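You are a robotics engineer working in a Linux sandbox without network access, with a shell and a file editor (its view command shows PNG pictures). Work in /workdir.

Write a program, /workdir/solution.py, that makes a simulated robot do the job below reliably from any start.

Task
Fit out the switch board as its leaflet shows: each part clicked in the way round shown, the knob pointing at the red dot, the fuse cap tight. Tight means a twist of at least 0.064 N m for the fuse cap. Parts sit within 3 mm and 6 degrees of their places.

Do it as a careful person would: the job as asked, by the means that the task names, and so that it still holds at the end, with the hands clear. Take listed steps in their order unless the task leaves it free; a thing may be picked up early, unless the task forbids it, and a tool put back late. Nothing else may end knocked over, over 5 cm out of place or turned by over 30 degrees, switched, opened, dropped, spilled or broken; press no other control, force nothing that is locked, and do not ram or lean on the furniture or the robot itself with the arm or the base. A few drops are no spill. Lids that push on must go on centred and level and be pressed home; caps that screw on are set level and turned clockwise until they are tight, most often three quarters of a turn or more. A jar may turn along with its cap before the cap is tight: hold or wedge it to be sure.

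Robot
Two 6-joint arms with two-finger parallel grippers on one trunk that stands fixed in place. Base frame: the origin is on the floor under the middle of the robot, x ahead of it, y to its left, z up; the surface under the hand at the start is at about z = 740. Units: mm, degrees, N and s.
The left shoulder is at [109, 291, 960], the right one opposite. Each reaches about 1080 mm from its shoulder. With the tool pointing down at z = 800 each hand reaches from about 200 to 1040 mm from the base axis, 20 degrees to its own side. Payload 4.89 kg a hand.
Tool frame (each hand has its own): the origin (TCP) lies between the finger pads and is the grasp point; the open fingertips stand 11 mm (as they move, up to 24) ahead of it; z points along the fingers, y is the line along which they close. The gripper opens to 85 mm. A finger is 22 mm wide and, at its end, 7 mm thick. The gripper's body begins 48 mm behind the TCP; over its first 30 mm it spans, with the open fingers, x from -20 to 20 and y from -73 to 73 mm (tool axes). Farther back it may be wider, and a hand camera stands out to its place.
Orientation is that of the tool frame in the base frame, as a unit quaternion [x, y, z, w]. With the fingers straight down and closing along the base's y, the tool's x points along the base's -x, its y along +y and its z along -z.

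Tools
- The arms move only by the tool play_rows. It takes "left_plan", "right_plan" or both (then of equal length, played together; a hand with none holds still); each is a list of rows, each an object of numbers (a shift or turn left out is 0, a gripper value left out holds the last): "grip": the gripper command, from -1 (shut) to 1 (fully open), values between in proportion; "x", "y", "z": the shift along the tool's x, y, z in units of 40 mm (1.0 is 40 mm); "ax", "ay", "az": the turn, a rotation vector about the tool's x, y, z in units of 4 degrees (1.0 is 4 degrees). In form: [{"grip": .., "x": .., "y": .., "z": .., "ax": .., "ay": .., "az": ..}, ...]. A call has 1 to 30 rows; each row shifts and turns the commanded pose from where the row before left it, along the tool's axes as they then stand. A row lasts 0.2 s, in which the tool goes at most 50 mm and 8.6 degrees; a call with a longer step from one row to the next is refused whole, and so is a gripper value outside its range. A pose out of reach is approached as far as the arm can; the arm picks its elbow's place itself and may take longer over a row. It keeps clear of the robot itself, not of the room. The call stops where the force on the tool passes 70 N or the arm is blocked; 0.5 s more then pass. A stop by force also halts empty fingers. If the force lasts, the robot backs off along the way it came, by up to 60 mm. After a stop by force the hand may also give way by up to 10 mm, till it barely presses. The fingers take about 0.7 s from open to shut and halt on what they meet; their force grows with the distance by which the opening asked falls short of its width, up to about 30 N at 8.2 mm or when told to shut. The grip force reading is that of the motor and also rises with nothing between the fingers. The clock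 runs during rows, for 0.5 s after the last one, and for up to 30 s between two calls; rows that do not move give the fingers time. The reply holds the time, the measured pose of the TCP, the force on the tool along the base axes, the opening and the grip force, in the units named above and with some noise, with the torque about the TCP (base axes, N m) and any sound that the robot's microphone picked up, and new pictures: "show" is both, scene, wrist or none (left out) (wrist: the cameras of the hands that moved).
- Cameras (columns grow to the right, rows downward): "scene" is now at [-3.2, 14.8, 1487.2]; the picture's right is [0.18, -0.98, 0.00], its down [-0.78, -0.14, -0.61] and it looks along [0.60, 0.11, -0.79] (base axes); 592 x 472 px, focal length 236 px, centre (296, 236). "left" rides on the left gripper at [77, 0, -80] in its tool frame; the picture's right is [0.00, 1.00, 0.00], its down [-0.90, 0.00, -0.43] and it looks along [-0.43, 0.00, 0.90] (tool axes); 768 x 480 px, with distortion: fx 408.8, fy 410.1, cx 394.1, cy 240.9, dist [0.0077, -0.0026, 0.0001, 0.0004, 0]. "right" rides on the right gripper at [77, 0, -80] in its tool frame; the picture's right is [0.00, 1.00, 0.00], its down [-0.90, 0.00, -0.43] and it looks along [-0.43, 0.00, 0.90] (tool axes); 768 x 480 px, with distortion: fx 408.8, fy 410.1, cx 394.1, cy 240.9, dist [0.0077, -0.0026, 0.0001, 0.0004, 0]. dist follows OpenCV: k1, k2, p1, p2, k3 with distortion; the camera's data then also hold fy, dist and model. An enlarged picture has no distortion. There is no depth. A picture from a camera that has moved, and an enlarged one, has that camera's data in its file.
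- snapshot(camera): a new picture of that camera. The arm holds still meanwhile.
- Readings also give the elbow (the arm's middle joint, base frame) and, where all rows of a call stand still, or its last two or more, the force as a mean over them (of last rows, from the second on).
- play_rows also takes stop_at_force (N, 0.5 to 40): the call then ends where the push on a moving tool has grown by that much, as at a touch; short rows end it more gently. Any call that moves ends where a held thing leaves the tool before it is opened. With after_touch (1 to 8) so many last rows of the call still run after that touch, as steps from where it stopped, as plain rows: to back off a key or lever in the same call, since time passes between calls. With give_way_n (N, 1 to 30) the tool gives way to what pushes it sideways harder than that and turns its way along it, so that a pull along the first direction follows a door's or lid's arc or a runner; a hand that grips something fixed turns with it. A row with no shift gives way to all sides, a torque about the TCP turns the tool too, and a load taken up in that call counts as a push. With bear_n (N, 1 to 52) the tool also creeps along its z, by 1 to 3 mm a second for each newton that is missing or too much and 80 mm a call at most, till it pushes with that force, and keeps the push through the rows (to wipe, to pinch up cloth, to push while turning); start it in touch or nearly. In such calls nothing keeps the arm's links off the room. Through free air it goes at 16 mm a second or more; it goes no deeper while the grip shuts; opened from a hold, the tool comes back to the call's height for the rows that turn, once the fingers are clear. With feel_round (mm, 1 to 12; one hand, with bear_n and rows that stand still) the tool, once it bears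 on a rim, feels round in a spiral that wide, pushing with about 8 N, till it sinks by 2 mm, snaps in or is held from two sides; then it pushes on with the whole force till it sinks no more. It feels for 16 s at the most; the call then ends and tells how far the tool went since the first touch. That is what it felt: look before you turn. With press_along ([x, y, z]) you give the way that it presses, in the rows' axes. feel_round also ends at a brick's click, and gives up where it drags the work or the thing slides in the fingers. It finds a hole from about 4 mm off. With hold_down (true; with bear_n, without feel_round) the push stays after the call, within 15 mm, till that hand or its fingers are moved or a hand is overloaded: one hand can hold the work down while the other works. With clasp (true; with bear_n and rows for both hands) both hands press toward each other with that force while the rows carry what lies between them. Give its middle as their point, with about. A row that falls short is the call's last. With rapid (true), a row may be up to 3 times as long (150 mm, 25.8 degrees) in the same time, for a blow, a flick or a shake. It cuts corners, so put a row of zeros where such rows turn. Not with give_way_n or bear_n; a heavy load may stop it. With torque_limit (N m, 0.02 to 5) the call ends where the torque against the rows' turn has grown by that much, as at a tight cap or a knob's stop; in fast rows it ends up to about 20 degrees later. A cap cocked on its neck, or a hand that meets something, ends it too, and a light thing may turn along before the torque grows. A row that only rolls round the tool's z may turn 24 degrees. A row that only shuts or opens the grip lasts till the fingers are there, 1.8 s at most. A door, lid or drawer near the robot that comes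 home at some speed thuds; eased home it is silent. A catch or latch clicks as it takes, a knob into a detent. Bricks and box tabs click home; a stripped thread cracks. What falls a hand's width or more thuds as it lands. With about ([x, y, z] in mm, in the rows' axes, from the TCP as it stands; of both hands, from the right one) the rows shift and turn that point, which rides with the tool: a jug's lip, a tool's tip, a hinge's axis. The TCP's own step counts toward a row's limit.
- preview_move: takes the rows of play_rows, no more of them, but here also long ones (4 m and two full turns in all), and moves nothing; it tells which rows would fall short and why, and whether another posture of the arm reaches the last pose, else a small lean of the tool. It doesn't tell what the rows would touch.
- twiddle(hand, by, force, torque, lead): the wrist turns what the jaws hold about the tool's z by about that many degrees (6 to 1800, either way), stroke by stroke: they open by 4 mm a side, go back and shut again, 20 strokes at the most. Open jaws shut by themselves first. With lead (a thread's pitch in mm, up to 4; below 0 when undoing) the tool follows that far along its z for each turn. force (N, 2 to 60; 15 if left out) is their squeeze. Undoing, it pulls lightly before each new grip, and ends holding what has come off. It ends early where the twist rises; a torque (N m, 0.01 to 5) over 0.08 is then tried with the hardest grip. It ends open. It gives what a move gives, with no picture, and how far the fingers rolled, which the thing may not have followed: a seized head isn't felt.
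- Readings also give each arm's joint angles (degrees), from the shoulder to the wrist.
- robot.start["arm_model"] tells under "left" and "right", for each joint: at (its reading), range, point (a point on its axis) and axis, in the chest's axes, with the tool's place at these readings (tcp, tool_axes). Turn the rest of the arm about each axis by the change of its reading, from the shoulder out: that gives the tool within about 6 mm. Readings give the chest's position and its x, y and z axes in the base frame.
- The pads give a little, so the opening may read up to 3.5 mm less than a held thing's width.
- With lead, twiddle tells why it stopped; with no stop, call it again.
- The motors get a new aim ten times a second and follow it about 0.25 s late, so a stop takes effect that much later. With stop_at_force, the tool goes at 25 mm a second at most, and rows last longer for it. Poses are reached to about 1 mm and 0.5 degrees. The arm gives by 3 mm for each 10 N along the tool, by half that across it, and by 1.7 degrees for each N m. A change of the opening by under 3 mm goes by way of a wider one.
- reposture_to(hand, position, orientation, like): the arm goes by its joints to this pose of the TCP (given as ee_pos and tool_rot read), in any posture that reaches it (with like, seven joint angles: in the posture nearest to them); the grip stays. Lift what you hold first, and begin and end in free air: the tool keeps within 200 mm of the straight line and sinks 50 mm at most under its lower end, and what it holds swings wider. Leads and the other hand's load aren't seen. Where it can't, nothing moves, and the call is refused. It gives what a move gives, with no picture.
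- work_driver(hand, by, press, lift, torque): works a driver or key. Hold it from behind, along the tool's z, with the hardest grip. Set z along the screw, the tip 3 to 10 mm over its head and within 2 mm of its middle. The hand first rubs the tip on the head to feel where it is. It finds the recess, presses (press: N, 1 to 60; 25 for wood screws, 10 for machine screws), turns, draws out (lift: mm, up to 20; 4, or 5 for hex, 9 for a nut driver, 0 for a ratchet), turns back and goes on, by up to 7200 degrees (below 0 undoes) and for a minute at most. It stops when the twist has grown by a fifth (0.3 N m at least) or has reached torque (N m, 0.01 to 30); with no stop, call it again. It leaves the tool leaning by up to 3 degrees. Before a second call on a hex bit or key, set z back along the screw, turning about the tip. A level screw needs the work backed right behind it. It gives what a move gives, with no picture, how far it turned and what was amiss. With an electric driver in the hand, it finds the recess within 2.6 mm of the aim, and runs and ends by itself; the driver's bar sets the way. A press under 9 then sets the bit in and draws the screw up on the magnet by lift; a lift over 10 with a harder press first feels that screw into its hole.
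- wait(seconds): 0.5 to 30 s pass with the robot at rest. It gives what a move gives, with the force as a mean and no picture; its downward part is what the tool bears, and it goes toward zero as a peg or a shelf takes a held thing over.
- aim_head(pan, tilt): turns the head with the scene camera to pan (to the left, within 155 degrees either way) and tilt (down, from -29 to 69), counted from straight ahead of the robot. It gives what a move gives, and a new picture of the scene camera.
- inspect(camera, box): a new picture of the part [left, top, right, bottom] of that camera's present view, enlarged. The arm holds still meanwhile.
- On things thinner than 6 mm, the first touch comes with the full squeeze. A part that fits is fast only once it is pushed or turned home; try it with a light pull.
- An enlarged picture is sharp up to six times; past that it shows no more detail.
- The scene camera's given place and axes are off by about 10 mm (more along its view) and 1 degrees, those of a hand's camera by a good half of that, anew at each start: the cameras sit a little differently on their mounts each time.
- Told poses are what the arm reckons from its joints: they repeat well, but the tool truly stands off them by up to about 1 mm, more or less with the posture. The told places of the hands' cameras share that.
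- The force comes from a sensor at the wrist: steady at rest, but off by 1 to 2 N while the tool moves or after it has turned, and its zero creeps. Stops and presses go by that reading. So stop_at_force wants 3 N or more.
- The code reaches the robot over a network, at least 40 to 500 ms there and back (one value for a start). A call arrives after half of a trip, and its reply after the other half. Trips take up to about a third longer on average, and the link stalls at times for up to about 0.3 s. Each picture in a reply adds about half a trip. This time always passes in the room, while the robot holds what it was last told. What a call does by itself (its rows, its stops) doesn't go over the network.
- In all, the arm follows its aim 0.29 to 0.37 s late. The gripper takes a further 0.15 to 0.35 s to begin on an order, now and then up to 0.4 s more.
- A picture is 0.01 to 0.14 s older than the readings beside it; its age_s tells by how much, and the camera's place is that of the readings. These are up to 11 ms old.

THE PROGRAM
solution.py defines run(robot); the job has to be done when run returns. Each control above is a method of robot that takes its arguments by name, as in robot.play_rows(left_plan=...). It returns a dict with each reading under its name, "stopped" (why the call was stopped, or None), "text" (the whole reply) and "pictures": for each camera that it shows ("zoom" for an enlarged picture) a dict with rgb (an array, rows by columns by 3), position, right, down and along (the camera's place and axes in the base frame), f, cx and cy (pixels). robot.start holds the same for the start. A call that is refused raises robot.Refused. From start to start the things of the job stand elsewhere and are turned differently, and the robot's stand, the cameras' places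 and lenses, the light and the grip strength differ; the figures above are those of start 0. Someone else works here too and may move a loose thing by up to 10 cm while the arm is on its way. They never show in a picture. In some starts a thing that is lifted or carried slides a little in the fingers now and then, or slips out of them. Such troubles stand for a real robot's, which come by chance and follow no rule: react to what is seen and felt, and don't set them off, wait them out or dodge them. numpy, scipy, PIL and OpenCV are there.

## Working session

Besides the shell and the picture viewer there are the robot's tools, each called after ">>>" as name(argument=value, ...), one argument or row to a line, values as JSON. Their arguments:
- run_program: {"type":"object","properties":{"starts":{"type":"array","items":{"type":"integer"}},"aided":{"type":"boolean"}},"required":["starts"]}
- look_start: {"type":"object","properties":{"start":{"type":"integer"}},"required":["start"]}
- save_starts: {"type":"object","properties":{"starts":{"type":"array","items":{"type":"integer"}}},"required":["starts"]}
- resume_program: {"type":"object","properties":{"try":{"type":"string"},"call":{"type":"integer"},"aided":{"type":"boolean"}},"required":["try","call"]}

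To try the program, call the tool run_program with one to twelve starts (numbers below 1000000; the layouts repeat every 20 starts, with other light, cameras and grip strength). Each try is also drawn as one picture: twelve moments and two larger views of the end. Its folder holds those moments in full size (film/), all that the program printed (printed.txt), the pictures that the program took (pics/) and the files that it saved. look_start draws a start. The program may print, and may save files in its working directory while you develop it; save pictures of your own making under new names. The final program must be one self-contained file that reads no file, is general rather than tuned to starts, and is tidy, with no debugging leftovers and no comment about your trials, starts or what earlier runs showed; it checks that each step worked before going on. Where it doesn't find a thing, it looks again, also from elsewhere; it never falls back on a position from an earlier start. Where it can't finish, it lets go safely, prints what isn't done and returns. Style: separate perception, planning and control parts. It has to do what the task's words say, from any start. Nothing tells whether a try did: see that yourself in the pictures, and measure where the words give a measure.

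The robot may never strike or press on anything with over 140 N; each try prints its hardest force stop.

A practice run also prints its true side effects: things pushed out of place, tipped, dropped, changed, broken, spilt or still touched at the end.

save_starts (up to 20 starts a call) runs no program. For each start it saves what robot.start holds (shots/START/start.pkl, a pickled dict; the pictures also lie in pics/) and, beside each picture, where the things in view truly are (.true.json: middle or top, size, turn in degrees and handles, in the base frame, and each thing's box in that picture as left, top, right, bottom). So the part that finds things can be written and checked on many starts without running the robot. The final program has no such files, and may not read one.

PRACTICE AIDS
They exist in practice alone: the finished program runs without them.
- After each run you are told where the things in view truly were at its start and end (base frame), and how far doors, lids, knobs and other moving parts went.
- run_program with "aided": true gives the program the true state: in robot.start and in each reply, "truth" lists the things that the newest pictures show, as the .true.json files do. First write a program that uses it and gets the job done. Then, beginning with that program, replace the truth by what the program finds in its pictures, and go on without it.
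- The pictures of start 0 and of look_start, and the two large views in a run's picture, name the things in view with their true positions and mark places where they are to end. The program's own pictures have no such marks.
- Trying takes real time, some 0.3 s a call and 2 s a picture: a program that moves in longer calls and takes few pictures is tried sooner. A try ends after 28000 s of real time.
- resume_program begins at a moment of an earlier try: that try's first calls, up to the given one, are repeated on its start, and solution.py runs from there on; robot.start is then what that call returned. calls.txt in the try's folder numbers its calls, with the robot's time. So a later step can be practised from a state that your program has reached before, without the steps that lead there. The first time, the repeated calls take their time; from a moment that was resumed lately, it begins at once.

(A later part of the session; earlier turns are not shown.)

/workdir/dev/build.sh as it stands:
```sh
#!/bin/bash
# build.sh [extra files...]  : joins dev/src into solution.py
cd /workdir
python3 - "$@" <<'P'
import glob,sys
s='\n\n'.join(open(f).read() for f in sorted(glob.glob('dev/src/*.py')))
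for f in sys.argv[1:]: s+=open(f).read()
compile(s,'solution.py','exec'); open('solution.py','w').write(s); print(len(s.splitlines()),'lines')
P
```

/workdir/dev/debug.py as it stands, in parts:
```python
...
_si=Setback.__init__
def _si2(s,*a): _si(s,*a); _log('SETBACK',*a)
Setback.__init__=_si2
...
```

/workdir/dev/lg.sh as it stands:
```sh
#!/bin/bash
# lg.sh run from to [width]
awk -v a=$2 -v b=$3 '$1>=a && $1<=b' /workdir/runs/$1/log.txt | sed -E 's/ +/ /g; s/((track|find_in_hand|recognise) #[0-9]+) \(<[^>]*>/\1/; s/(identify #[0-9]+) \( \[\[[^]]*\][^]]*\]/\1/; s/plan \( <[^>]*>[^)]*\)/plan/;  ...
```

```bash
cd /workdir && cat dev/src/60_job.py
```

```text
# =============================================================================
# The job
# =============================================================================

TIGHT = 0.064               # N m
THREAD_PITCH = 2.0
CLOSE, WIDE_VIEW = 210, 340  # distances from which a hand looks
PROBES = [carry(frame(yaw=137.5 * n), (0.65 * np.sqrt(n), 0, 0)) for n in range(12)]    # a spiral


class Job:
    def __init__(self, robot):
        self.sounds = []
        self.arms = {side: Arm(robot, side, self.sounds) for side in (RIGHT, LEFT)}
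        self.busy = self.arms[RIGHT]    # the arm that was last sent somewhere
        self.scene = Scene()
        self.done = 0                   # how many of the steps
        self.placed = False             # whether the present step's part stands in its seat
        self.reviewed = False           # and whether it has been seen there
        self.unheard = 0                # snaps of parts that proved to be home without one
        self.surveys = 0
        self.doubts = []                # places where the present step's part was sought in vain

    # ---- moving and looking

    def travel(self, arm, goal, opening=None):
        for _ in range(3):
            route = plan_route(arm.side, arm.pose, goal, max(arm.opening, opening or 0),
                               arm.load, self.scene.obstacles())
            if route is None:
                break
            if arm.follow(route, opening) and apart(arm.pose, goal)[0] < 12:
                if opening is not None and abs(arm.opening - opening) > 2:
                    arm.open_to(opening)
                return
        raise Setback(f"the {arm.name} arm finds no way")

    def rest(self, arm):
        if apart(arm.pose, rest_pose(arm.side))[0] > 30:
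            self.travel(arm, rest_pose(arm.side))

    def go(self, arm, goal, opening=None):
        """Brings a hand to a pose, with the other one out of its way."""
        self.rest(self.arms[-arm.side])
        self.busy = arm
        self.travel(arm, goal, opening)

    def look(self, arm, thing=None):
        view = arm.look(thing)
        view.covers = self.scene.fixtures + ([arm.held] if arm.load else [])
        return view

    def look_from(self, arm, poses):
        views = []
        for pose in poses:
            self.go(arm, pose, WIDE_OPEN)
            views.append(self.look(arm))
        return views

    def look_round(self, point, distance):
        """Views of a point from several sides, by the hand that has the most of them."""
        poses = {side: viewpoints(side, point, distance, self.scene.obstacles()) for side in self.arms}
        side = max(poses, key=lambda side: (len(poses[side]), side * point[1] + 150 * (side == self.busy.side)))
        return self.look_from(self.arms[side], poses[side])

    def survey(self):
        self.surveys += 1
        return [view for arm in self.arms.values()
                for view in self.look_from(arm, survey_poses(arm.side, self.surveys - 1))]

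    def calibrate(self, arm, views):
        """Learns a hand's errors from views of the bare panel and a touch on it; gives the panel."""
        scene, camera = self.scene, arm.camera
        top = carry(scene.board.pose, (0, 0, PANEL_HEIGHT))
        far = viewpoints(arm.side, top + (0, arm.side * 130, 0), 380, scene.obstacles())
        near = viewpoints(arm.side, top, CLOSE, scene.obstacles())
        views += self.look_from(arm, far[::-1] + near)
        own = [view for view in views if view.camera is camera]
        panel = calibrate(camera, own, find_panel(Plan(own, *scene.area, 4)) or scene.board, 24)
        if panel:
            touch = hand_pose(carry(panel.pose, (0, 0, PANEL_HEIGHT + fingertip_reach(0))), arm.yaw)
            self.go(arm, shift(z=22) @ touch, 0)
            if arm.feel(shift(z=-8) @ touch, 5) and abs(arm.pose[2, 3] - touch[2, 3]) < 5:
                camera.level = shift(z=touch[2, 3] - arm.pose[2, 3]) @ camera.level
            panel = calibrate(camera, own, panel, 8)
        if not panel:
            raise Setback("the mounting panel is not to be seen")
        return panel

    def get_bearings(self):
        scene, views = self.scene, self.survey()
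        scene.leaflet = find_leaflet(views)
        scene.board = find_panel(Plan(views, *scene.area, 4))
        if not scene.board:
            raise Setback("the mounting panel is not to be seen")
        for side in (LEFT, RIGHT):
            scene.board = self.calibrate(self.arms[side], views)
        scene.leaflet = find_leaflet(views)
        scene.find_plate(views)
        scene.find_trays(views)
        scene.find_parts(views, self.wanted, *scene.area)

    # ---- finding parts

    @property
    def wanted(self):
        return [step.kind for step in STEPS[self.done:]]

    def search(self, views, point, span, floors, least):
        """Looks within a span of a point for the present part and for what lay there; gives the finds."""
        kinds = [self.wanted[0], *(part.kind for part in self.scene.parts_near(point, 1.5 * span + 30))]
        return self.scene.find_parts(views, kinds, point[:2] - span, point[:2] + span, floors, least)

    def search_near(self, point):
        """Looks anew at the surroundings of a point, on the board as well as beside it."""
        scene, floors = self.scene, (LOW_FLOOR,)
        views = self.look_round(np.r_[point[:2], TABLE + 20], WIDE_VIEW)
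        if not views:
            return
        if np.linalg.norm((point - scene.board.middle)[:2]) < 280:
            scene.find_board(views)
            floors += BOARD_FLOORS
        if self.wanted[0] is PLATE:
            scene.find_plate(views, (TABLE + 16, *floors))
        else:
            self.search(views, point, 160, floors, LIKELY)

    def inspect(self, part, least=PLAUSIBLE):
        """Replaces a doubtful part, and what lies round it, by what close views show."""
        views = self.look_round(part.middle, CLOSE)
        floors = {LOW_FLOOR, max(LOW_FLOOR, floor_under(part.middle, self.scene.fixtures) - 2)}
        for thing in self.search(views, part.middle, 55, floors, least) if views else [part]:
            thing.checked = True

    def likeliest(self, kind):
        """The loose part that is most likely of a kind, or may turn out to be; or None."""
        def merit(part):
            better = sum(other.kind is part.kind and other.score > part.score for other in self.scene.parts)
            spare = better >= self.wanted.count(part.kind)
            if part.kind is kind:
                in_the_way = part.middle[2] > TABLE + PANEL_HEIGHT
                chance = 0.6 + min(part.score, 0.7) - 0.2 * (part.tilt > 20) + 0.5 * in_the_way
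            elif PLATE in (kind, part.kind) or part.kind is FUSE:
                chance = 0
            elif part.tilt > 20 and FAMILY[part.kind] is FAMILY[kind]:
                chance = 0.2 + min(part.score, 0.7)
            else:
                chance = 0 if part.checked else 0.25 * (part.score < SURE) + 0.25 * spare
            doubts = sum(np.linalg.norm(part.middle - place) < 12 for place in self.doubts)
            return chance - 0.45 * doubts - np.linalg.norm(part.middle - self.scene.board.middle) / 1e4

        return max((part for part in self.scene.parts if merit(part) > 0.1), key=merit, default=None)

    def locate(self, kind):
        """A part that is fairly sure to be of a kind, or must be stood up to tell."""
        for surveyed in (False, True):
            while part := self.likeliest(kind):
                if part.checked or kind is PLATE or (part.kind is kind and part.score >= SURE and part.tilt < 20):
                    return part
                self.inspect(part, LIKELY if surveyed else PLAUSIBLE)
            if not surveyed:
                views = self.survey()
                if kind is PLATE:
                    self.scene.find_plate(views, (LOW_FLOOR, *BOARD_FLOORS))
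                self.scene.find_parts(views, self.wanted, *self.scene.area, (LOW_FLOOR, *BOARD_FLOORS))
        raise Setback(f"no {kind.name} is to be found")

    def examine(self, arm, part):
        """A part as the hand that hovers over it sees it."""
        seen = recognise(part, self.look(arm, part))
        self.scene.parts.remove(part)
        if not seen:
            self.doubts.append(part.middle)
            raise Setback(f"the {part.kind.name} is not where it was seen", part.middle)
        self.scene.parts.append(seen)
        return seen

    # ---- taking parts

    def plan(self, part, step):
        """How to bring a part to its seat, or else it or a neighbour to a better place.

        Gives the transfer, and whether it leads to the seat.
        """
        scene, hands = self.scene, {side: arm.pose for side, arm in self.arms.items()}
        if part.kind is step.kind and (part.tilt < 20 or part.kind in (FUSE, PLATE)):
            for least in (LIKELY, SURE):
                goals = seats(step, scene.board, step.caught)
                if transfer := plan_transfer(part, goals, hands, scene.obstacles(part, least)):
                    return transfer, True
        neighbours = [other for other in scene.parts_near(part.middle, 75) if other is not part]
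        for thing, pitch in itertools.product((part, *neighbours[:2]), (0, 88)):
            goals = resting_places(thing.kind, scene, pitch)
            if transfer := plan_transfer(thing, goals, hands, scene.obstacles(thing)):
                return transfer, False
        self.doubts.append(part.middle)
        raise Setback(f"the fingers cannot get at the {part.kind.name}", part.middle)

    def fetch(self, step):
        """Takes a step's part in hand; gives the arm and its pose at the seat."""
        for _ in range(8):
            transfer, _ = self.plan(self.locate(step.kind), step)
            arm = self.arms[transfer.side]
            self.go(arm, transfer.pick @ shift(z=-HOVER), transfer.opening)
            part = self.examine(arm, transfer.thing)
            if not part.checked:
                self.inspect(part)
                continue
            transfer, direct = self.plan(part, step)
            arm, hover, part = self.arms[transfer.side], transfer.pick @ shift(z=-HOVER), transfer.thing
            if max(apart(arm.pose, hover)) > 15:
                self.go(arm, hover, transfer.opening)
                transfer.thing = self.examine(arm, part)
                transfer.pick = shift(*(transfer.thing.middle - part.middle)) @ transfer.pick
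            self.take(arm, transfer)
            if direct:
                return arm, transfer.place
            self.put_down(arm, transfer.place)
        raise Setback(f"the {step.kind.name} cannot be got hold of")

    def take(self, arm, transfer):
        part = transfer.thing
        if abs(arm.opening - transfer.opening) > 2:
            arm.open_to(transfer.opening)
        arm.move(transfer.pick @ shift(z=-28))
        for _ in range(2):
            if not arm.feel(transfer.pick, 5, stride=4):
                break
        miss = inverse(arm.pose) @ transfer.pick
        if miss[2, 3] > 2.5:
            raise Setback(f"the fingers met something on their way to the {part.kind.name}")
        arm.grasp(Thing(part.kind, shift(miss[0, 3], 0, miss[2, 3]) @ inverse(transfer.hold)), transfer.width)
        self.scene.parts.remove(part)
        arm.move(shift(z=24) @ arm.pose, stride=10)

    def put_down(self, arm, place):
        self.go(arm, shift(z=20) @ place)
        arm.feel(shift(z=-25) @ place, 5)
        held = arm.held
        lowest = carry(held.pose, held.kind.shape.corners)[:, 2].min()
        self.scene.parts.append(Thing(held.kind, shift(z=TABLE - lowest) @ held.pose, PLAUSIBLE))
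        arm.release()
        arm.back_off(HOVER)

    # ---- fitting parts

    def aim(self, arm, step):
        """The tool's pose that brings the held part onto its seat, from a look at both."""
        wide = self.look(arm)
        close = wide if step.kind is PLATE else self.look(arm, arm.held)
        load = find_in_hand(arm.load, close)
        if load.score > PLAUSIBLE:
            arm.load = load
        wide.covers = close.covers = [arm.held]
        board = confirm_board(self.scene.board, [wide, close])
        if not board:
            raise Setback("the mounting panel is not where it was seen")
        self.scene.board = board
        goals = seats(step, board, 0) @ inverse(arm.load.pose)
        return min(goals, key=lambda goal: apart(goal, arm.pose)[1])

    def lower(self, arm, step, goal):
        """Lowers the held part as far as it goes lightly; tells whether its seat has caught it."""
        def height():
            return arm.pose[2, 3] - goal[2, 3]

        is_round = step.kind in (FUSE, CAP, KNOB)
        light, firm, stride = (4, 5, 1.5) if is_round else (6, 10, 2.5)
        arm.move(shift(z=step.mouth + 9) @ goal)
        arm.move(shift(z=step.mouth + 3) @ goal)
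        arm.feel(shift(z=-3) @ goal, light, stride)
        if height() > step.caught and is_round:
            arm.wiggle()
        if height() > step.caught:
            arm.feel(shift(z=-3 - height()) @ arm.pose, firm, stride)
        return height() <= step.caught

    def set_in(self, step, arm, place):
        """Leads the held part into its seat and lets go.

        Where it lands on the rim, it tries again a little to each side.
        """
        above = step.mouth + 16
        self.go(arm, shift(z=above - step.caught) @ place)
        for offset in PROBES:
            goal = shift(*offset) @ self.aim(arm, step)
            if self.lower(arm, step, goal):
                arm.release()
                return
            arm.move(shift(z=above) @ goal)
        raise Setback(f"the {step.kind.name} does not go in")

    def clicks_missing(self):
        """How many parts, the present one included, were not heard to snap in and stay."""
        due = sum(step.clicks for step in STEPS[:self.done + 1]) - self.unheard
        return due - self.sounds.count("snap") + self.sounds.count("pop")

    def press(self, arm, step):
        """Presses on a part's middle with shut fingers; gives how far it stands above its seat."""
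        top = self.scene.board.pose @ step.seat @ shift(z=step.kind.shape.height + fingertip_reach(0))
        turns = (0, 180) if step.kind is PLATE else (0, 90, 180, 270) if step.kind in NARROW else ROUND
        goals = [top @ frame(yaw=turn) @ DOWN for turn in turns]
        goal = min(goals, key=lambda goal: (not approachable(arm.side, goal, self.scene.obstacles()),
                                            apart(goal, arm.pose)[1]))
        above = shift(z=step.caught + 6) @ goal
        if apart(arm.pose, above)[1] > 10 or np.linalg.norm((arm.pose - above)[:2, 3]) > 15:
            arm.back_off(25)
            self.go(arm, above, 0)
        else:
            arm.back_off(max(0.0, above[2, 3] - arm.pose[2, 3]))
            arm.open_to(0)
        for force in step.force * np.array([1, 1, 1.5, 1.5]):
            arm.move(shift(z=-3) @ above)
            arm.feel(shift(z=-force / 2) @ goal, force)
            proud = arm.pose[2, 3] - goal[2, 3]
            if proud < -4 or (proud < 1 and self.clicks_missing() <= 0):
                break
            if step.kind is PLATE and proud > 2:
                arm.rub()
        arm.move(above)
        return proud

    def press_home(self, arm, step):
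        if not -3 < self.press(arm, step) < (4 if step.kind is CAP else 1.5):
            raise Setback(f"the {step.kind.name} does not sit in its place")
        for earlier in reversed(STEPS[:self.done]):
            exposed = PLATE in (earlier.kind, *self.wanted)
            if exposed and self.clicks_missing() > 0 and "pop" in self.sounds:
                self.press(arm, earlier)
        if self.clicks_missing() > 0 and not self.reviewed:
            raise Setback(f"the {step.kind.name} was not heard to click")
        self.unheard += self.clicks_missing()

    def tighten(self, arm, step):
        """Screws the cap on until it holds a twist well over what is asked."""
        def over_cap(height):
            return hand_pose(carry(self.scene.board.pose @ step.seat, (0, 0, height + fingertip_reach(19))), arm.yaw)

        turned = 0.0
        arm.open_to(29)
        for _ in range(4):
            arm.move(over_cap(14))
            arm.move(over_cap(7.5))
            angle, met = arm.screw(2 * TIGHT, THREAD_PITCH)
            turned += angle
            arm.move(over_cap(5) @ frame(yaw=-12))
            if met and turned > 180 and arm.holds_twist(1.7 * TIGHT):
                arm.back_off(25)
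                return
        raise Setback("the fuse cap does not get tight")

    def check_pointer(self, arm, step):
        """Makes sure that the knob points at the red dot."""
        arm.open_to(WIDE_OPEN)
        arm.back_off(20)
        views = [self.look(arm), self.look(arm, Thing(KNOB, self.scene.board.pose @ step.seat))]
        seat = track(self.scene.board, views).pose @ step.seat
        knob = identify(FAMILY[KNOB], seat, views[1:])
        if knob and knob.score > PLAUSIBLE and apart(knob.pose, seat)[1] > 3.5:
            raise Setback("the knob does not point at the red dot")

    def fit_part(self, step):
        if not self.placed:
            self.set_in(step, *self.fetch(step))
            self.placed = True
        self.press_home(self.busy, step)
        if step.kind is CAP:
            self.tighten(self.busy, step)
        if step.kind is KNOB:
            self.check_pointer(self.busy, step)

    # ---- the whole

    def free_hand(self, arm):
        """Puts down what a hand holds, or lets go of what it touches."""
        if arm.load:
            for pitch, rise in itertools.product((0, 88), (1, 5, 15)):
                goals = shift(z=rise) @ resting_places(arm.load.kind, self.scene, pitch)
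                _, place = plan_placing(arm.side, arm.pose, inverse(arm.load.pose), arm.width, goals,
                                        self.scene.obstacles())
                if place is not None:
                    self.put_down(arm, place)
                    return
        if arm.squeezing:
            arm.release()
        if arm.fingertips[2] < TRAVEL_HEIGHT:
            arm.back_off(30)

    def look_at_seat(self, step):
        """Close views of a step's seat, wherever the board has got to."""
        scene = self.scene
        for look_wider in (lambda: self.look_round(scene.board.middle, WIDE_VIEW), self.survey, None):
            views = self.look_round(carry(scene.board.pose @ step.seat, step.kind.shape.middle), CLOSE)
            if scene.confirm_board(views) or not look_wider:
                return views
            scene.find_board(look_wider())

    def review_seat(self, step):
        """Looks whether a step's part is in its seat, and decides whether it may stay there."""
        scene, views = self.scene, self.look_at_seat(step)
        for view in views:
            view.covers = [scene.board]
        part = find_in_seat(step, scene.board, views) if views else None
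        stays = step.kind in (PLATE, FUSE, CAP) or not self.reviewed
        self.placed = bool(part) and stays and alike(part, Thing(step.kind, scene.board.pose @ step.seat))
        self.reviewed = self.placed
        if part and not self.placed:
            scene.parts.append(Thing(part.kind, part.pose, checked=True))
        return bool(part)

    def recover(self, setback):
        """Frees the hand and looks at the place where things went wrong."""
        point = self.busy.fingertips if setback.place is None else setback.place
        self.free_hand(self.busy)
        if len(self.scene.bare):
            step = STEPS[self.done]
            at_seat = np.linalg.norm(point[:2] - (self.scene.board.pose @ step.seat)[:2, 3]) < setback.span
            if not ((self.placed or at_seat) and self.review_seat(step)):
                self.search_near(point)

    def persist(self, action, *arguments, attempts):
        setback = None
        for _ in range(attempts):
            try:
                if setback:
                    self.recover(setback)
                return action(*arguments)
            except Setback as latest:
                setback = latest
        raise setback

    def carry_out(self):
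        self.persist(self.get_bearings, attempts=3)
        for step in STEPS:
            self.persist(self.fit_part, step, attempts=7)
            self.done, self.placed, self.reviewed, self.doubts = self.done + 1, False, False, []
            self.scene.board = Thing(board_after(self.done), self.scene.board.pose)

    def withdraw(self):
        for arm in (self.busy, self.arms[-self.busy.side]):
            for action in (self.free_hand, self.rest):
                with contextlib.suppress(Setback):
                    action(arm)


def run(robot):
    job = Job(robot)
    try:
        job.carry_out()
    except Setback as setback:
        print(f"Stopped because {setback}. Not fitted: {', '.join(kind.name for kind in job.wanted)}.")
    finally:
        job.withdraw()
```

```bash
cd /workdir && sed -i 's/def _si2(s,\*a): _si(s,\*a); /def _si2(s,*a,**k): _si(s,*a,**k); /' dev/debug.py && grep -n _si2 dev/debug.py; dev/lg.sh runs/029_start60 305 375 220; echo; dev/lg.sh runs/029_start62 305 330 200
```

```text
73:def _si2(s,*a,**k): _si(s,*a,**k); _log('SETBACK',*a)
74:Setback.__init__=_si2
awk: fatal: cannot open file `/workdir/runs/runs/029_start60/log.txt' for reading: No such file or directory
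awk: fatal: cannot open file `/workdir/runs/runs/029_start62/log.txt' for reading: No such file or directory
```

```bash
cd /workdir && cat dev/src/50_control.py dev/src/20_catalogue.py
```

```text
# =============================================================================
# Control
# =============================================================================

WIDE_OPEN = 85.0
OVERRUN = 120.0     # how far a hand travels on before it notes a loss


class Setback(Exception):
    """Something did not go as planned, and calls for a new look, at a place or under the hand."""

    def __init__(self, reason, place=None, span=50.0):
        super().__init__(reason)
        self.place, self.span = place, span


class Arm:
    """An arm with its gripper and its camera."""

    def __init__(self, robot, side, sounds):
        self.robot, self.side, self.sounds = robot, side, sounds
        self.name = "left" if side == LEFT else "right"
        self.camera = Camera()
        self.reply = robot.start
        self.load = None        # what it holds, in the tool frame
        self.width = 0.0        # and how wide that is
        self.squeezing = False
        picture = robot.start["pictures"][self.name]
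        self.first_view = View(picture, self.camera, self.told, self.opening)

    @property
    def told(self):
        pose = shift(*self.reply[f"{self.name}_ee_pos"])
        pose[:3, :3] = Rotation.from_quat(self.reply[f"{self.name}_tool_rot"]).as_matrix()
        return pose

    @property
    def pose(self):
        return self.camera.level @ self.told

    @property
    def opening(self):
        return self.reply[f"{self.name}_opening"]

    @property
    def yaw(self):
        return bearing(-self.pose[:3, 0])

    @property
    def fingertips(self):
        return carry(self.pose, (0, 0, fingertip_reach(self.opening)))

    @property
    def held(self):
        return self.load and self.load.moved(self.pose)

    def note(self, reply):
        before, self.reply = self.fingertips, reply
        if self.load and abs(self.opening - self.width) > 4:
            name, self.width = self.load.kind.name, self.opening
            self.load = self.load.moved(shift(z=12)) if self.opening > 3 else None
            back = before - self.fingertips
            raise Setback(f"the {name} slipped from the grip",
                          self.fingertips + unit(back) * min(np.linalg.norm(back), OVERRUN), span=180)

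    def call(self, tool, **arguments):
        try:
            reply = getattr(self.robot, tool)(**arguments)
        except self.robot.Refused as refusal:
            raise Setback(f"{tool} was refused: {refusal}") from refusal
        for line in reply["text"].splitlines():
            if line.startswith("heard"):
                self.sounds += re.findall("snap|pop", line)
        return reply

    def play(self, rows, **options):
        """Plays rows; gives the reason why they were stopped, or None."""
        for first in range(0, len(rows), 30):
            self.note(self.call("play_rows", **{f"{self.name}_plan": rows[first:first + 30]}, **options))
            if self.reply["stopped"]:
                break
        return self.reply["stopped"]

    def rows(self, poses):
        rows = []
        for before, after in zip([self.pose, *poses], poses):
            step = inverse(before) @ after
            values = np.r_[step[:3, 3] / 40, turn_of(step) / 4]
            rows.append(dict(zip(("x", "y", "z", "ax", "ay", "az"), values.tolist())))
        return rows

    def follow(self, poses, opening=None):
        """Goes through free air; tells whether it got to the end."""
        rows = self.rows(poses) + [{}]
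        if opening is not None:
            rows[len(rows) // 3]["grip"] = grip_command(opening)
            self.squeezing = False
        stopped = self.play(rows)
        if stopped and "left the tool" not in stopped:
            raise Setback(f"the {self.name} arm was {stopped}")
        return not stopped

    def move(self, goal, stride=20.0):
        """Goes straight to a pose that is near."""
        for _ in range(3):
            if self.follow(straight_way(self.side, self.pose, goal, stride)):
                return
        raise Setback(f"the {self.name} arm keeps stopping")

    def feel(self, goal, force, stride=2.5):
        """Goes toward a pose until it meets a force; tells whether it met one."""
        poses = straight_way(self.side, self.pose, goal, stride)
        return bool(self.play(self.rows(poses), stop_at_force=force))

    def rub(self):
        """Leans on what the tool touches and circles outward, so that a part on a rim drops in."""
        turns = np.linspace(0.3, 2.3, 28)
        self.play(self.rows([shift(*carry(frame(yaw=360 * turn), (min(7, 6 * turn), 0, -3))) @ self.pose
                             for turn in turns]))

    def wiggle(self):
        """Leans on the round part in hand and twists it to and fro, so that it slides off a chamfer."""
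        self.play(self.rows([motion((0, 0, -4.5, 0, 0, 11 * np.sin(phase)), self.held.middle) @ self.pose
                             for phase in np.linspace(0, 6 * np.pi, 25)]))

    def back_off(self, distance):
        self.move(self.pose @ shift(z=-distance))

    def open_to(self, opening):
        self.squeezing = opening == 0
        self.play([{"grip": grip_command(opening)}])

    def grasp(self, thing, width):
        """Shuts the fingers on a thing, which they centre and square between them."""
        self.open_to(0)
        if abs(self.opening - width) > 2.5:
            raise Setback(f"the fingers shut to {self.opening} mm on the {thing.kind.name}")
        self.load, self.width = thing, self.opening

    def release(self):
        self.load = None
        self.open_to(self.opening + RELEASE)

    def screw(self, torque, lead):
        """Turns what is between the fingers clockwise; gives the angle, and whether it met the torque."""
        self.open_to(0)
        self.note(self.call("twiddle", hand=self.name, by=720, force=20, torque=torque, lead=lead))
        return abs(self.reply["fingers rolled"]), "torque asked" in (self.reply["stopped"] or "")

    def holds_twist(self, torque):
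        """Whether what is between the fingers withstands a clockwise torque within a few degrees."""
        self.open_to(0)
        stopped = self.play([{"az": 0.3}] * 8, torque_limit=torque)
        self.release()
        return "torque" in (stopped or "")

    def look(self, thing=None):
        """A view of everything ahead, or enlarged round a thing."""
        first = self.first_view
        size, middle = first.size, first.size / 2
        if thing:
            point = carry(first.tool @ inverse(self.pose), thing.middle)
            zoom = np.clip(size[1] / first.scale(point) / (2 * thing.kind.shape.radius + 30), 1, 4)
            size = size / zoom
            middle = np.clip(first.project(point), size / 2, first.size - size / 2)
        box = np.round(np.r_[middle - size / 2, middle + size / 2]).astype(int).tolist()
        picture = self.call("inspect", camera=self.name, box=box)["pictures"]["zoom"]
        return View(picture, self.camera, self.told, self.opening)


def grip_command(opening):
    return float(np.clip(2 * opening / WIDE_OPEN - 1, -1, 1))
# =============================================================================
# Catalogue: what the things look like, and where the leaflet puts them
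# =============================================================================

BLACK, DARK, SLATE, GREY = (35, 35, 35), (75, 75, 77), (128, 128, 130), (168, 169, 172)
PALE, WHITE, METAL, BROWN = (205, 205, 200), (235, 235, 232), (150, 150, 148), (85, 72, 55)
RED, ORANGE, YELLOW = (175, 62, 56), (235, 135, 38), (225, 185, 45)
OCHRE, BRASS, BRONZE = (190, 152, 36), (190, 145, 40), (125, 95, 35)

TABLE = 740.0
MODULE_HEIGHT, MODULE_SUNK = 32.0, 22.0     # a module sinks into its slot up to its head
BASE_HEIGHT, PANEL_HEIGHT, SLOT_PITCH, ROW = 20.0, 57.0, 22.5, 35.0
PLATE_HEIGHT, PLATE_BAR = 9.0, 23.6
TRAY_FLOOR, TRAY_RIM = 4.0, 14.0
PICTURE_PITCH = 101.3                       # across the leaflet
FUSE_STAND = shift(0, -95, TRAY_FLOOR)      # in the frame of its tray
ROUND = tuple(range(0, 360, 15))


@dataclass
class Grip:
    """A way to hold a thing."""
    point: tuple            # what lies between the pads
    yaws: tuple             # 0 closes along the thing's y
    width: float
    depths: tuple           # how far the fingertips may pass the point, best first
    cost: float = 0.0


@dataclass(eq=False)
class Kind:
    """A sort of thing.  Its frame has the origin under its middle and z up."""
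    name: str
    shape: Shape
    grips: tuple = ()
    turns: tuple = (0,)     # the turns about z that leave it the same


@dataclass(eq=False)
class Thing:
    kind: Kind
    pose: np.ndarray
    score: float = 1.0
    checked: bool = False   # seen from close by

    @property
    def middle(self):
        return carry(self.pose, self.kind.shape.middle)

    @property
    def tilt(self):
        return angle_between(self.pose[:3, 2], UP)

    def moved(self, pose):
        return Thing(self.kind, pose @ self.pose)

    def distance(self, points):
        return self.kind.shape.distance(carry(inverse(self.pose), points))

    def hides(self, points, eye):
        back = inverse(self.pose)
        return self.kind.shape.hides(carry(back, points), carry(back, eye))


def bevelled(colour, width, length, low, high, bevel, tilt=np.eye(4)):
    """A block with a bevel round its top, which may slope."""
    brim = carry(shift(z=high) @ tilt, rectangle(width, length, -bevel))
    top = carry(shift(z=high) @ tilt, rectangle(width - 2 * bevel, length - 2 * bevel, 0))
    return Solid(colour, brim * [1, 1, 0] + [0, 0, low], brim, top)


def drum(colour, diameter, low, high, bevel=0.0):
    rings = [circle(diameter, low), circle(diameter, high - bevel)]
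    return Solid(colour, *rings, *([circle(diameter - 2 * bevel, high)] if bevel else []))


def module(name, units, solids=(), marks=(), turns=(0,), colour=DARK, bevel=1.0):
    width = units * SLOT_PITCH - 0.5
    body = Solid(PALE, rectangle(width - 6.5, 36, 0), rectangle(width - 2.5, 40, 2),
                 rectangle(width - 2.5, 40, MODULE_SUNK))
    head = bevelled(colour, width, 45, MODULE_SUNK, MODULE_HEIGHT, bevel)
    screws = [(BRASS, carry(frame((0, side * 20.1, 11), roll=-side * 90), circle(6, 0)))
              for side in (1, -1)]
    depths = (11, 7, 4, 1)
    grips = (Grip((0, 0, 27), (0, 180), 45, depths), Grip((0, 0, 11), (0, 180), 40, depths[1:], cost=5),
             *(Grip((0, y, 27), (90, 270), width, depths, cost=3 + abs(y) / 6) for y in (-12, 0, 12)))
    return Kind(name, Shape([body, head, *solids], [*screws, *marks]), grips, turns)


def rocker_module(name, colour):
    tilt = frame(roll=-4.5)
    bar = carry(shift(z=34.75) @ tilt, rectangle(8, 3, 0, y=-11.75))
    return module(name, 1, [bevelled(colour, 17, 36, 31.9, 34.65, 0.8, tilt)], [(WHITE, bar)])


def regulator_module():
    dots = [(RED, 90, 5.6), (WHITE, 30, 1.6), (WHITE, -30, 2.0), (WHITE, -90, 2.5),
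            (WHITE, -150, 3.0), (WHITE, 150, 3.4)]
    return module("fan regulator", 2, [drum(METAL, 6.2, 32, 41, 1)],
                  [(colour, carry(frame(yaw=angle), circle(size, 32.1, x=18)))
                   for colour, angle, size in dots])


def socket_module():
    holes = [(7.8, 0, 11), (4.6, 9.4, -1), (4.6, -9.4, -1), (5.6, 9.4, -10), (5.6, -9.4, -10)]
    return module("socket module", 2, marks=[(SLATE, rectangle(38.7, 39, 32.1))]
                  + [(BLACK, circle(size, 32.15, x, y)) for size, x, y in holes])


def plate_shape():
    rim = 80 - 2 * ROW + PLATE_BAR / 2
    bars = [(200, PLATE_BAR, 0, 0), (200, rim, 0, 80 - rim / 2), (200, rim, 0, rim / 2 - 80),
            (32, 160, 84, 0), (32, 160, -84, 0)]
    return Shape([bevelled(BLACK, width, length, 0, PLATE_HEIGHT, 1.2).moved(shift(x, y))
                  for width, length, x, y in bars], spacing=4)


def tray_shape(width, fittings=()):
    walls = [block(WHITE, width, 4, 0, TRAY_RIM, y=s * 138) for s in (1, -1)]
    walls += [block(WHITE, 4, 280, 0, TRAY_RIM, x=s * (width / 2 - 2)) for s in (1, -1)]
    return Shape([block(WHITE, width, 280, 0, TRAY_FLOOR), *walls, *fittings], spacing=6)


def leaflet_shape():
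    """A sheet of four by three pictures that leans back on a stand."""
    sheet = frame((0, -96.5, 1), roll=62)
    board = Solid(WHITE, *(carry(sheet, rectangle(420, 300, z, y=150)) for z in (-2, 0)))
    stand = Solid(GREY, rectangle(400, 180, 0, y=6), rectangle(400, 2, 200, y=16))
    cells = [(WHITE, carry(sheet, rectangle(100.5, 85, 0.1, column * PICTURE_PITCH, y)))
             for column in (-1.5, -0.5, 0.5, 1.5) for y in (50, 136, 222)]
    return Shape([board, stand], cells, spacing=20)


SWITCH = rocker_module("light switch", DARK)
POWER = rocker_module("power switch", RED)
HOLDER = module("fuse holder", 1, [drum(BRASS, 12.1, 32, 38)], bevel=0.4, marks=[
    (YELLOW, rectangle(15.8, 4.2, 32.1, y=-16.5)), (BLACK, circle(8, 38.05))])
LAMP = module("indicator lamp", 1, [bevelled(ORANGE, 14, 26, 31.9, 34, 1)], turns=(0, 180))
BLANK = module("blank module", 1, turns=(0, 180), colour=GREY)
REGULATOR, SOCKET = regulator_module(), socket_module()
NARROW, WIDE = (SWITCH, POWER, HOLDER, LAMP, BLANK), (REGULATOR, SOCKET)

PLATE = Kind("face plate", plate_shape(), tuple(
    Grip((x, 0, 7), (0, 180), PLATE_BAR, (9.5, 6, 4, 2), abs(x) / 9) for x in (0, 36, -36)), (0, 180))
FUSE = Kind("fuse", Shape([drum(METAL, 6.3, 0, 6), drum(PALE, 6.1, 6, 26), drum(METAL, 6.3, 26, 32, 0.5)],
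                          [(METAL, circle(5.3, 32.05))], spacing=1),
            (Grip((0, 0, 24), ROUND, 6.2, (8, 5, 2.2)),), ROUND)
CAP = Kind("fuse cap", Shape([drum(OCHRE, 19.15, 0, 18, 1)], [
    (OCHRE, circle(17.15, 18.05)), (BRONZE, circle(12.6, -0.05)[::-1])]),
    (Grip((0, 0, 10), ROUND, 18.6, (7.5, 5, 2, -1.5)),), ROUND)
KNOB = Kind("regulator knob", Shape([drum(METAL, 27.1, 0, 15, 1)], [
    (PALE, circle(25.1, 15.05)), (RED, rectangle(2.2, 10.2, 15.2, y=7)),
    (SLATE, circle(8.8, -0.05)[::-1])]), (Grip((0, 0, 9), ROUND, 26.9, (7, 4.5, 1.5, -2)),))

MODULE_TRAY = Kind("module tray", tray_shape(240), turns=(0, 180))
PLATE_TRAY = Kind("plate tray", tray_shape(250, [
    block(WHITE, 8, 138, 0, 16, -78, 40), block(WHITE, 8, 138, 0, 16, 78, 40),
    block(WHITE, 22, 22, 0, 17, 0, -95)]))
LEAFLET = Kind("leaflet", leaflet_shape())
TABLE_TOP = Kind("table", Shape([block(PALE, 2400, 2400, -40, 0)], spacing=400))
WALL = Kind("wall", Shape([block(PALE, 400, 2400, 0, 1000, x=300)], spacing=400))  # from the leaflet

# The leaflet's steps 2 to 6 as (kind, column, row), with the panel's arrow along +y.
SLOTS = [(SWITCH, -2.5, 1), (SWITCH, -1.5, 1), (SWITCH, -0.5, 1), (SWITCH, 0.5, 1),
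         (REGULATOR, 2, 1), (LAMP, -1.5, -1), (HOLDER, -2.5, -1), (POWER, -0.5, -1),
         (BLANK, 2.5, -1), (SOCKET, 1, -1)]


@dataclass(eq=False)
class Step:
    """The fitting of one part."""
    kind: Kind
    seat: np.ndarray        # its pose in the frame of the panel
    mouth: float            # how far above its seat it begins to enter
    caught: float           # how far above its seat it may be let go
    force: float            # with which it is pressed home
    clicks: bool = True


def leaflet_steps():
    steps = [Step(kind, shift(column * SLOT_PITCH, row * ROW, PANEL_HEIGHT - MODULE_SUNK),
                  mouth=MODULE_SUNK, caught=17.5, force=22) for kind, column, row in SLOTS]
    seats = {step.kind: step.seat for step in steps}
    return steps + [
        Step(PLATE, shift(z=PANEL_HEIGHT), mouth=18, caught=19, force=15),
        Step(FUSE, seats[HOLDER] @ shift(z=14), mouth=24, caught=19, force=5, clicks=False),
        Step(CAP, seats[HOLDER] @ shift(z=35.2), mouth=3, caught=4, force=5, clicks=False),
        Step(KNOB, seats[REGULATOR] @ shift(z=32.3), mouth=9, caught=5.5, force=12)]


STEPS = leaflet_steps()


@functools.lru_cache(maxsize=None)
def board_after(count):
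    """The panel with the parts of the first steps on it."""
    solids = [bevelled(BROWN, 260, 200, 0, BASE_HEIGHT, 1), block(PALE, 186, 146, BASE_HEIGHT, PANEL_HEIGHT)]
    marks = [(YELLOW, np.array([[-9, 82, 0], [9, 82, 0], [0, 96, 0]]) + (BASE_HEIGHT + 0.1) * UP)]
    marks += [(BLACK, rectangle(SLOT_PITCH * (1 + (kind in WIDE)) - 2.3, 40.7, PANEL_HEIGHT + 0.05,
                                column * SLOT_PITCH, row * ROW)) for kind, column, row in SLOTS[count:]]
    for step in STEPS[:count]:
        solids += [solid.moved(step.seat) for solid in step.kind.shape.solids]
        marks += [(colour, carry(step.seat, polygon)) for colour, polygon in step.kind.shape.marks]
    return Kind("mounting panel", Shape(solids, marks, spacing=4))


def fingertip_reach(opening):
    """How far the fingertips stand ahead of the TCP."""
    return np.interp(opening, [0, 6, 20, 30, 45, 60, 70, 85],
                     [23.8, 24.1, 24.1, 23.6, 21.9, 18.9, 16.3, 11.0])


def finger_solids(opening):
    """Pads, fingers and links in the tool frame."""
    tip, solids = fingertip_reach(opening), []
    for side in (1, -1):
        for width, inner, outer, front, back in ((22.4, -0.2, 7.4, 0, 38), (16, 0, 14.5, 5, 40),
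                                                 (28, 0, 24, 38, 50), (36, 0, 36, 44, 75)):
            solids.append(block(BLACK, width, outer - inner, tip - back, tip - front,
                                y=side * (opening + inner + outer) / 2))
    return solids
```

```bash
cd /workdir && dev/lg.sh 029_start60 305 375 220; echo; dev/lg.sh 029_start62 305 330 200
```

```text
305 holds_twist (R 0.11) -> True 
306 >> fit_part ( regulator knob)
306 plan -> (T(regulator knob s-1 w26.9 o38.9 [[ 427.5 -147.9 765.7] y7.9 t0.0] [[500.6 38.4 838.5] y-35.9 t0.0]) True) 
308 recognise #49 v65) -> <regulator knob [ 427.8 -147.7 740. ] y-143.4 t0.0 s0.94> TRUE regulator knob d[-0.2 0.3 0.5] y-143.0 t0 chkTrue 
308 plan -> (T(regulator knob s-1 w26.9 o38.9 [[ 427.8 -147.7 765.7] y6.6 t0.0] [[500.6 38.4 838.5] y-35.9 t0.0]) True) 
310 feel (R [[ 427.8 -147.7 765.7] y6.6 t0.0] 5) -> False at [ 0. 0.3 -0.2] [-0. 0.1 0.1] F[-0.3, 0.6, 0.2] 
311 grasp (R <regulator knob [ 0.1 0. 25.5] y-210.0 t180.0 s1.00> 26.90) -> None 26.9 
315 find_in_hand #50 v67) -> <regulator knob [-0.1 0.2 25.4] y-210.3 t179.7 s0.92> slid [-0.1 0.2 -0.1] [ 0.1 -0.2 -0.3] TRUE regulator knob d[-0.4 0.1 0.5] y174.0 t0 
315 track #51 (v66 v67)) -> <P [549.2 68.8 740. ] y-185.9 t0.0 s0.79> TRUE P d[ 0.2 -0.2 16.1] y174.0 t0 
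315 confirm_board (<P [549. 68.6 740. ] y-185.9 t0.0 s1.00> (v66 v67)) -> <P [549.2 68.8 740. ] y-185.9 t0.0 s0.79> 
315 aim ( R regulator knob) -> [[500.7 38.3 832.7] y-36.2 t0.3] 
318 feel (R [[500.7 38.3 829.7] y-36.2 t0.3] 4 1.50) -> True at [ 0.2 -0.2 1.4] [-0. 0.2 -0.1] F[0.4, 0.2, 0.9] 
318 lower ( R regulator knob [[500.7 38.3 832.7] y-36.2 t0.3]) -> -1.6 
323 ! play_rows ['heard: snap']
323 feel (R [[500.8 38.5 840.1] y-35.9 t0.0] 12.00) -> True at [-0. -0.3 6.2] [-0.3 0.3 0.1] F[0.7, 0.2, 1.1] 
324 press ( R regulator knob) -> 0.20 
328 track #52 (v68 v69)) -> <P [548.9 68.4 740. ] y-186.0 t0.0 s0.77> TRUE P d[-0.1 0.4 16.1] y174.0 t0 
328 identify #53 (v69)) -> <regulator knob [500.6 38. 807.3] y-181.4 t0.0 s0.74> TRUE regulator knob d[-0.4 0.1 -0.2] y179.0 t0 
328 SETBACK the knob does not point at the red dot
328 >> recover ( )
334 track #54 (v70 v72 v71)) -> <P [548.8 68.4 740. ] y-185.8 t0.0 s0.76> TRUE P d[-0.2 0.4 16.1] y174.0 t0 
334 confirm_board (<P [549.2 68.8 740. ] y-185.9 t0.0 s0.79> (v70 v72 v71)) -> <P [548.8 68.4 740. ] y-185.8 t0.0 s0.76> 
334 find_in_seat #55 (regulator knob <P [548.8 68.4 740. ] y-185.8 t0.0 s0.76> (v70 v71 v72)) -> <regulator knob [500.6 38.3 806.8] y-180.8 t0.5 s0.88> TRUE regulator knob d[-0.4 0.2 -0.7] y179.0 t0 
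334 >> fit_part ( regulator knob)
338 feel (R [[500.5 38.1 840.1] y84.2 t0.0] 12.00) -> True at [-0.1 -0.4 5.9] [ 0.1 -0.2 -0.3] F[-0.1, 0.1, 1.4] 
339 press ( R regulator knob) -> -0.09 
343 track #56 (v73 v74)) -> <P [548.9 68.4 740. ] y-185.8 t0.0 s0.77> TRUE P d[-0.1 0.4 16.1] y174.0 t0 
343 identify #57 (v74)) -> <regulator knob [500.6 37.9 807.3] y-181.5 t0.0 s0.85> TRUE regulator knob d[-0.4 -0.1 -0.2] y179.0 t0 
343 SETBACK the knob does not point at the red dot
343 >> recover ( )
349 track #58 (v75 v77 v76)) -> <P [548.8 68.6 740. ] y-185.9 t0.0 s0.76> TRUE P d[-0.2 0.6 16.1] y174.0 t0 
349 confirm_board (<P [548.8 68.4 740. ] y-185.8 t0.0 s0.76> (v75 v77 v76)) -> <P [548.8 68.6 740. ] y-185.9 t0.0 s0.76> 
349 find_in_seat #59 (regulator knob <P [548.8 68.6 740. ] y-185.9 t0.0 s0.76> (v75 v76 v77)) -> <regulator knob [500.7 38.6 806.6] y-180.8 t1.0 s0.87> TRUE regulator knob d[-0.3 0.5 -0.9] y179.0 t0 
349 >> fit_part ( regulator knob)
349 plan -> (T(regulator knob s-1 w26.9 o38.9 [[500.6 38.2 832.3] y29.2 t1.0] [[500.4 38.3 838.5] y24.1 t0.0]) True) 
351 recognise #60 v78) -> <regulator knob [500.6 38.4 806.6] y-181.0 t1.0 s0.72> TRUE regulator knob d[-0.4 0.3 -0.9] y179.0 t0 chkTrue 
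351 plan -> (T(regulator knob s-1 w26.9 o38.9 [[500.6 38. 832.3] y29.0 t1.0] [[500.4 38.3 838.5] y24.1 t0.0]) True) 
353 feel (R [[500.6 38. 832.3] y29.0 t1.0] 5) -> False at [ 0.3 0.2 -0.2] [-0.3 0.1 -0.2] F[0.0, 0.1, 0.2] 
354 grasp (R <regulator knob [ 0.3 0. 25.5] y-150.0 t180.0 s1.00> 26.90) -> None 26.9 
355 ! play_rows ['heard: pop']
358 find_in_hand #61 v80) -> <regulator knob [ 0.1 0.1 25.1] y-149.7 t179.7 s0.93> slid [-0.2 0.1 -0.4] [0.2 0.2 0.3] TRUE regulator knob d[-0.4 -0.4 0.5] y174.0 t0 
358 track #62 (v79 v80)) -> <P [548.9 68.6 740. ] y-185.8 t0.0 s0.82> TRUE P d[-0.1 0.6 16.1] y174.0 t0 
358 confirm_board (<P [548.8 68.6 740. ] y-185.9 t0.0 s0.76> (v79 v80)) -> <P [548.9 68.6 740. ] y-185.8 t0.0 s0.82> 
358 aim ( R regulator knob) -> [[500.7 38.1 832.4] y24.5 t0.3] 
361 feel (R [[500.7 38.1 829.4] y24.5 t0.3] 4 1.50) -> True at [0. 0.2 9.8] [-0.1 -0. -0.1] F[-0.1, -0.8, 0.2] 
362 wiggle (R) -> None 
362 lower ( R regulator knob [[500.7 38.1 832.4] y24.5 t0.3]) -> 2.4 
367 ! play_rows ['heard: snap']
367 feel (R [[500.6 38.2 840.1] y24.2 t0.0] 12.00) -> True at [-0.5 0.7 5.9] [0.1 0. 0. ] F[0.5, 0.3, 1.3] 
368 press ( R regulator knob) -> -0.10 
372 track #63 (v81 v82)) -> <P [548.6 68.5 740. ] y-185.8 t0.0 s0.83> TRUE P d[-0.4 0.5 16.1] y174.0 t0 
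372 identify #64 (v82)) -> <regulator knob [500.4 38.2 807.3] y-185.7 t0.0 s0.68> TRUE regulator knob d[-0.6 0.2 -0.2] y174.0 t0 
372 check_pointer ( R regulator knob) -> None 
374 END 14 13 1 cpu 69

306 recognise #48 v64) -> <regulator knob [ 505. -134.7 744. ] y-16.5 t0.0 s1.08> TRUE regulator knob d[0. 0.3 0.5] y-17.0 t0 chkTrue 
306 plan -> (T(regulator knob s-1 w26.9 o38.9 [[ 505. -134.7 778.8] y58.5 t0.0] [[585. -14.6 847.5] y-103.0 t0.1]) True) 
308 feel (R [[ 505. -134.7 778.8] y58.5 t0.0] 5) -> False at [-0.1 -0.3 -0.2] [-0. 0.3 0.1] F[0.1, 0.3, 0.0] 
309 grasp (R <regulator knob [-0.3 0. 34.6] y75.0 t180.0 s1.00> 26.90) -> None 26.8 
313 find_in_hand #49 v66) -> <regulator knob [-0.3 0.2 34.6] y75.5 t179.8 s0.91> slid [-0. 0.1 -0. ] [-0.2 -0.1 0.5] TRUE regulator knob d[-0.2 -0.1 0.2] y-178.0 t0 
313 track #50 (v65 v66)) -> <P [629. 22. 740.] y-178.1 t0.1 s0.83> TRUE P d[ 0. -0. 16.1] y-178.0 t0 
313 confirm_board (<P [628.8 22.1 740. ] y-178.0 t0.1 s1.00> (v65 v66)) -> <P [629. 22. 740.] y-178.1 t0.1 s0.83> 
313 aim ( R regulator knob) -> [[585.2 -14.3 841.9] y-102.6 t0.3] 
316 ! play_rows ['heard: snap, pop']
316 feel (R [[585.2 -14.3 838.9] y-102.6 t0.3] 4 1.50) -> True at [-0.5 0.2 3.9] [-0.1 -0.2 0.1] F[-0.3, -0.4, 2.0] 
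316 lower ( R regulator knob [[585.2 -14.3 841.9] y-102.6 t0.3]) -> 0.9 
321 ! play_rows ['heard: snap']
321 feel (R [[585.2 -14.6 840.1] y-103.1 t0.1] 12.00) -> True at [-0.2 -0.4 5.7] [ 0.1 -0. 0. ] F[0.2, -0.1, 0.9] 
322 press ( R regulator knob) -> -0.28 
326 track #51 (v67 v68)) -> <P [628.6 22.2 740. ] y-178.1 t0.1 s0.81> TRUE P d[-0.4 0.1 16.1] y-178.0 t0 
326 identify #52 (v68)) -> <regulator knob [584.8 -14.2 807.3] y-178.0 t0.1 s0.94> TRUE regulator knob d[-0.2 0.8 -0.2] y-178.0 t0 
326 check_pointer ( R regulator knob) -> None 
328 END 14 13 1 cpu 79
```

```bash
cd /workdir && cat dev/drops.py && dev/build.sh dev/debug.py
```

```text
# ---- fault injection for practice: lets each part go once while it is carried
_D={'done':set(),'rng':None}
_play=Arm.play
def _play2(s,rows,**o):
    job=_G['job']
    if _D['rng'] is None: _D['rng']=np.random.default_rng(int(s.first_view.image.sum())%100000)
    if s.load and not o and len(rows)>6 and job.done not in _D['done'] and job.done>=3:
        _D['done'].add(job.done); rng=_D['rng']
        k=int(rng.integers(0,len(rows))) if rng.random()<0.5 else -int(rng.integers(0,2))
        rows=[{} for _ in range(-k)]+[dict(r) for r in rows]+[{} for _ in range(6)]; _log('DROP',k,len(rows)); k=max(k,0)
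        rows[k]['grip']=grip_command(s.width+9); rows[k+2]['grip']=-1; rows=rows[:k+4]+[{},{},{}]
    return _play(s,rows,**o)
Arm.play=_play2
_persist=Job.persist
def _persist2(s,action,*a,attempts):
    try: _persist(s,action,*a,attempts=4)
    except Setback as e:
        if not a: raise
        _log('SETBACK GAVE UP',e); s.free_hand(s.busy)
Job.persist=_persist2
_locate=Job.locate
def _locate2(s,kind):
    if _D.get('lost')==s.done: raise Setback('still lost')
    try: return _locate(s,kind)
    except Setback as e:
        if 'to be found' in str(e): _D['lost']=s.done
        raise
Job.locate=_locate2
_recover=Job.recover
Job.recover=lambda s,e: None if _D.get('lost')==s.done else _recover(s,e)
2177 lines
```

>>> run_program(
  starts=[65],
  aided=true,
)

```text
start 65: the program ran to its end; ended at 742 s after 333 calls; force stops 0; side effects: none; picture: runs/030_start65/film.png
truly, at the start (base frame, mm): mounting panel middle [694.0, 26.0, 768.0], turned -179.0 degrees; white fuse middle [583.0, -275.0, 760.0], turned -90.0 degrees; light switch middle [606.0, 358.0, 762.0], turned 107.0 degrees; light switch middle [590.0, 263.0, 762.0], turned -90.0 degrees; light switch middle [670.0, 281.0, 762.0], turned 98.0 degrees; light switch middle [713.0, 201.0, 762.0], turned 47.0 degrees; fan regulator middle [899.0, 289.0, 760.0], turned 16.0 degrees; fuse holder middle [457.0, 354.0, 759.0], turned 157.0 degrees; indicator lamp middle [522.0, 471.0, 757.0], turned -163.0 degrees; power switch middle [784.0, 263.0, 762.0], turned 145.0 degrees; socket module middle [481.0, 174.0, 756.0], turned -68.0 degrees; blank module middle [687.0, 343.0, 760.0], turned 25.0 degrees; fuse cap middle [477.0, -282.0, 749.0], turned 24.0 degrees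; face plate middle [716.0, -301.0, 760.0], turned -111.0 degrees; regulator knob middle [541.0, -118.0, 747.0], turned -5.0 degrees; white parts tray middle [678.0, 290.0, 747.0], turned -90.0 degrees
truly, at the end (base frame, mm): mounting panel middle [694.0, 26.0, 768.0], turned -179.0 degrees; light switch middle [683.0, -10.0, 793.0], turned -179.0 degrees; light switch middle [706.0, -9.0, 793.0], turned -179.0 degrees; light switch middle [728.0, -9.0, 793.0], turned -179.0 degrees; light switch middle [751.0, -8.0, 793.0], turned -179.0 degrees; fan regulator middle [650.0, -10.0, 795.0], turned -179.0 degrees; fuse holder middle [749.0, 62.0, 794.0], turned -179.0 degrees; indicator lamp middle [727.0, 62.0, 792.0], turned -179.0 degrees; power switch middle [704.0, 61.0, 793.0], turned -179.0 degrees; socket module middle [671.0, 61.0, 791.0], turned -179.0 degrees; blank module middle [637.0, 59.0, 791.0], turned 1.0 degrees; fuse cap middle [749.0, 62.0, 816.0], turned -155.0 degrees; face plate middle [694.0, 26.0, 801.0], turned -179.0 degrees; regulator knob middle [650.0, -10.0, 815.0], turned -179.0 degrees; green duster middle [598.0, 554.0, 753.0], its own corners [[552.0, 494.0, 746.0], [565.0, 502.0, 753.0], [539.0, 519.0, 747.0], [595.0, 487.0, 753.0]], 29% lying open; yellow cloth middle [618.0, -552.0, 759.0], its own corners [[715.0, -626.0, 741.0], [671.0, -531.0, 741.0], [505.0, -461.0, 741.0], [644.0, -548.0, 787.0]], 27% lying open
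```

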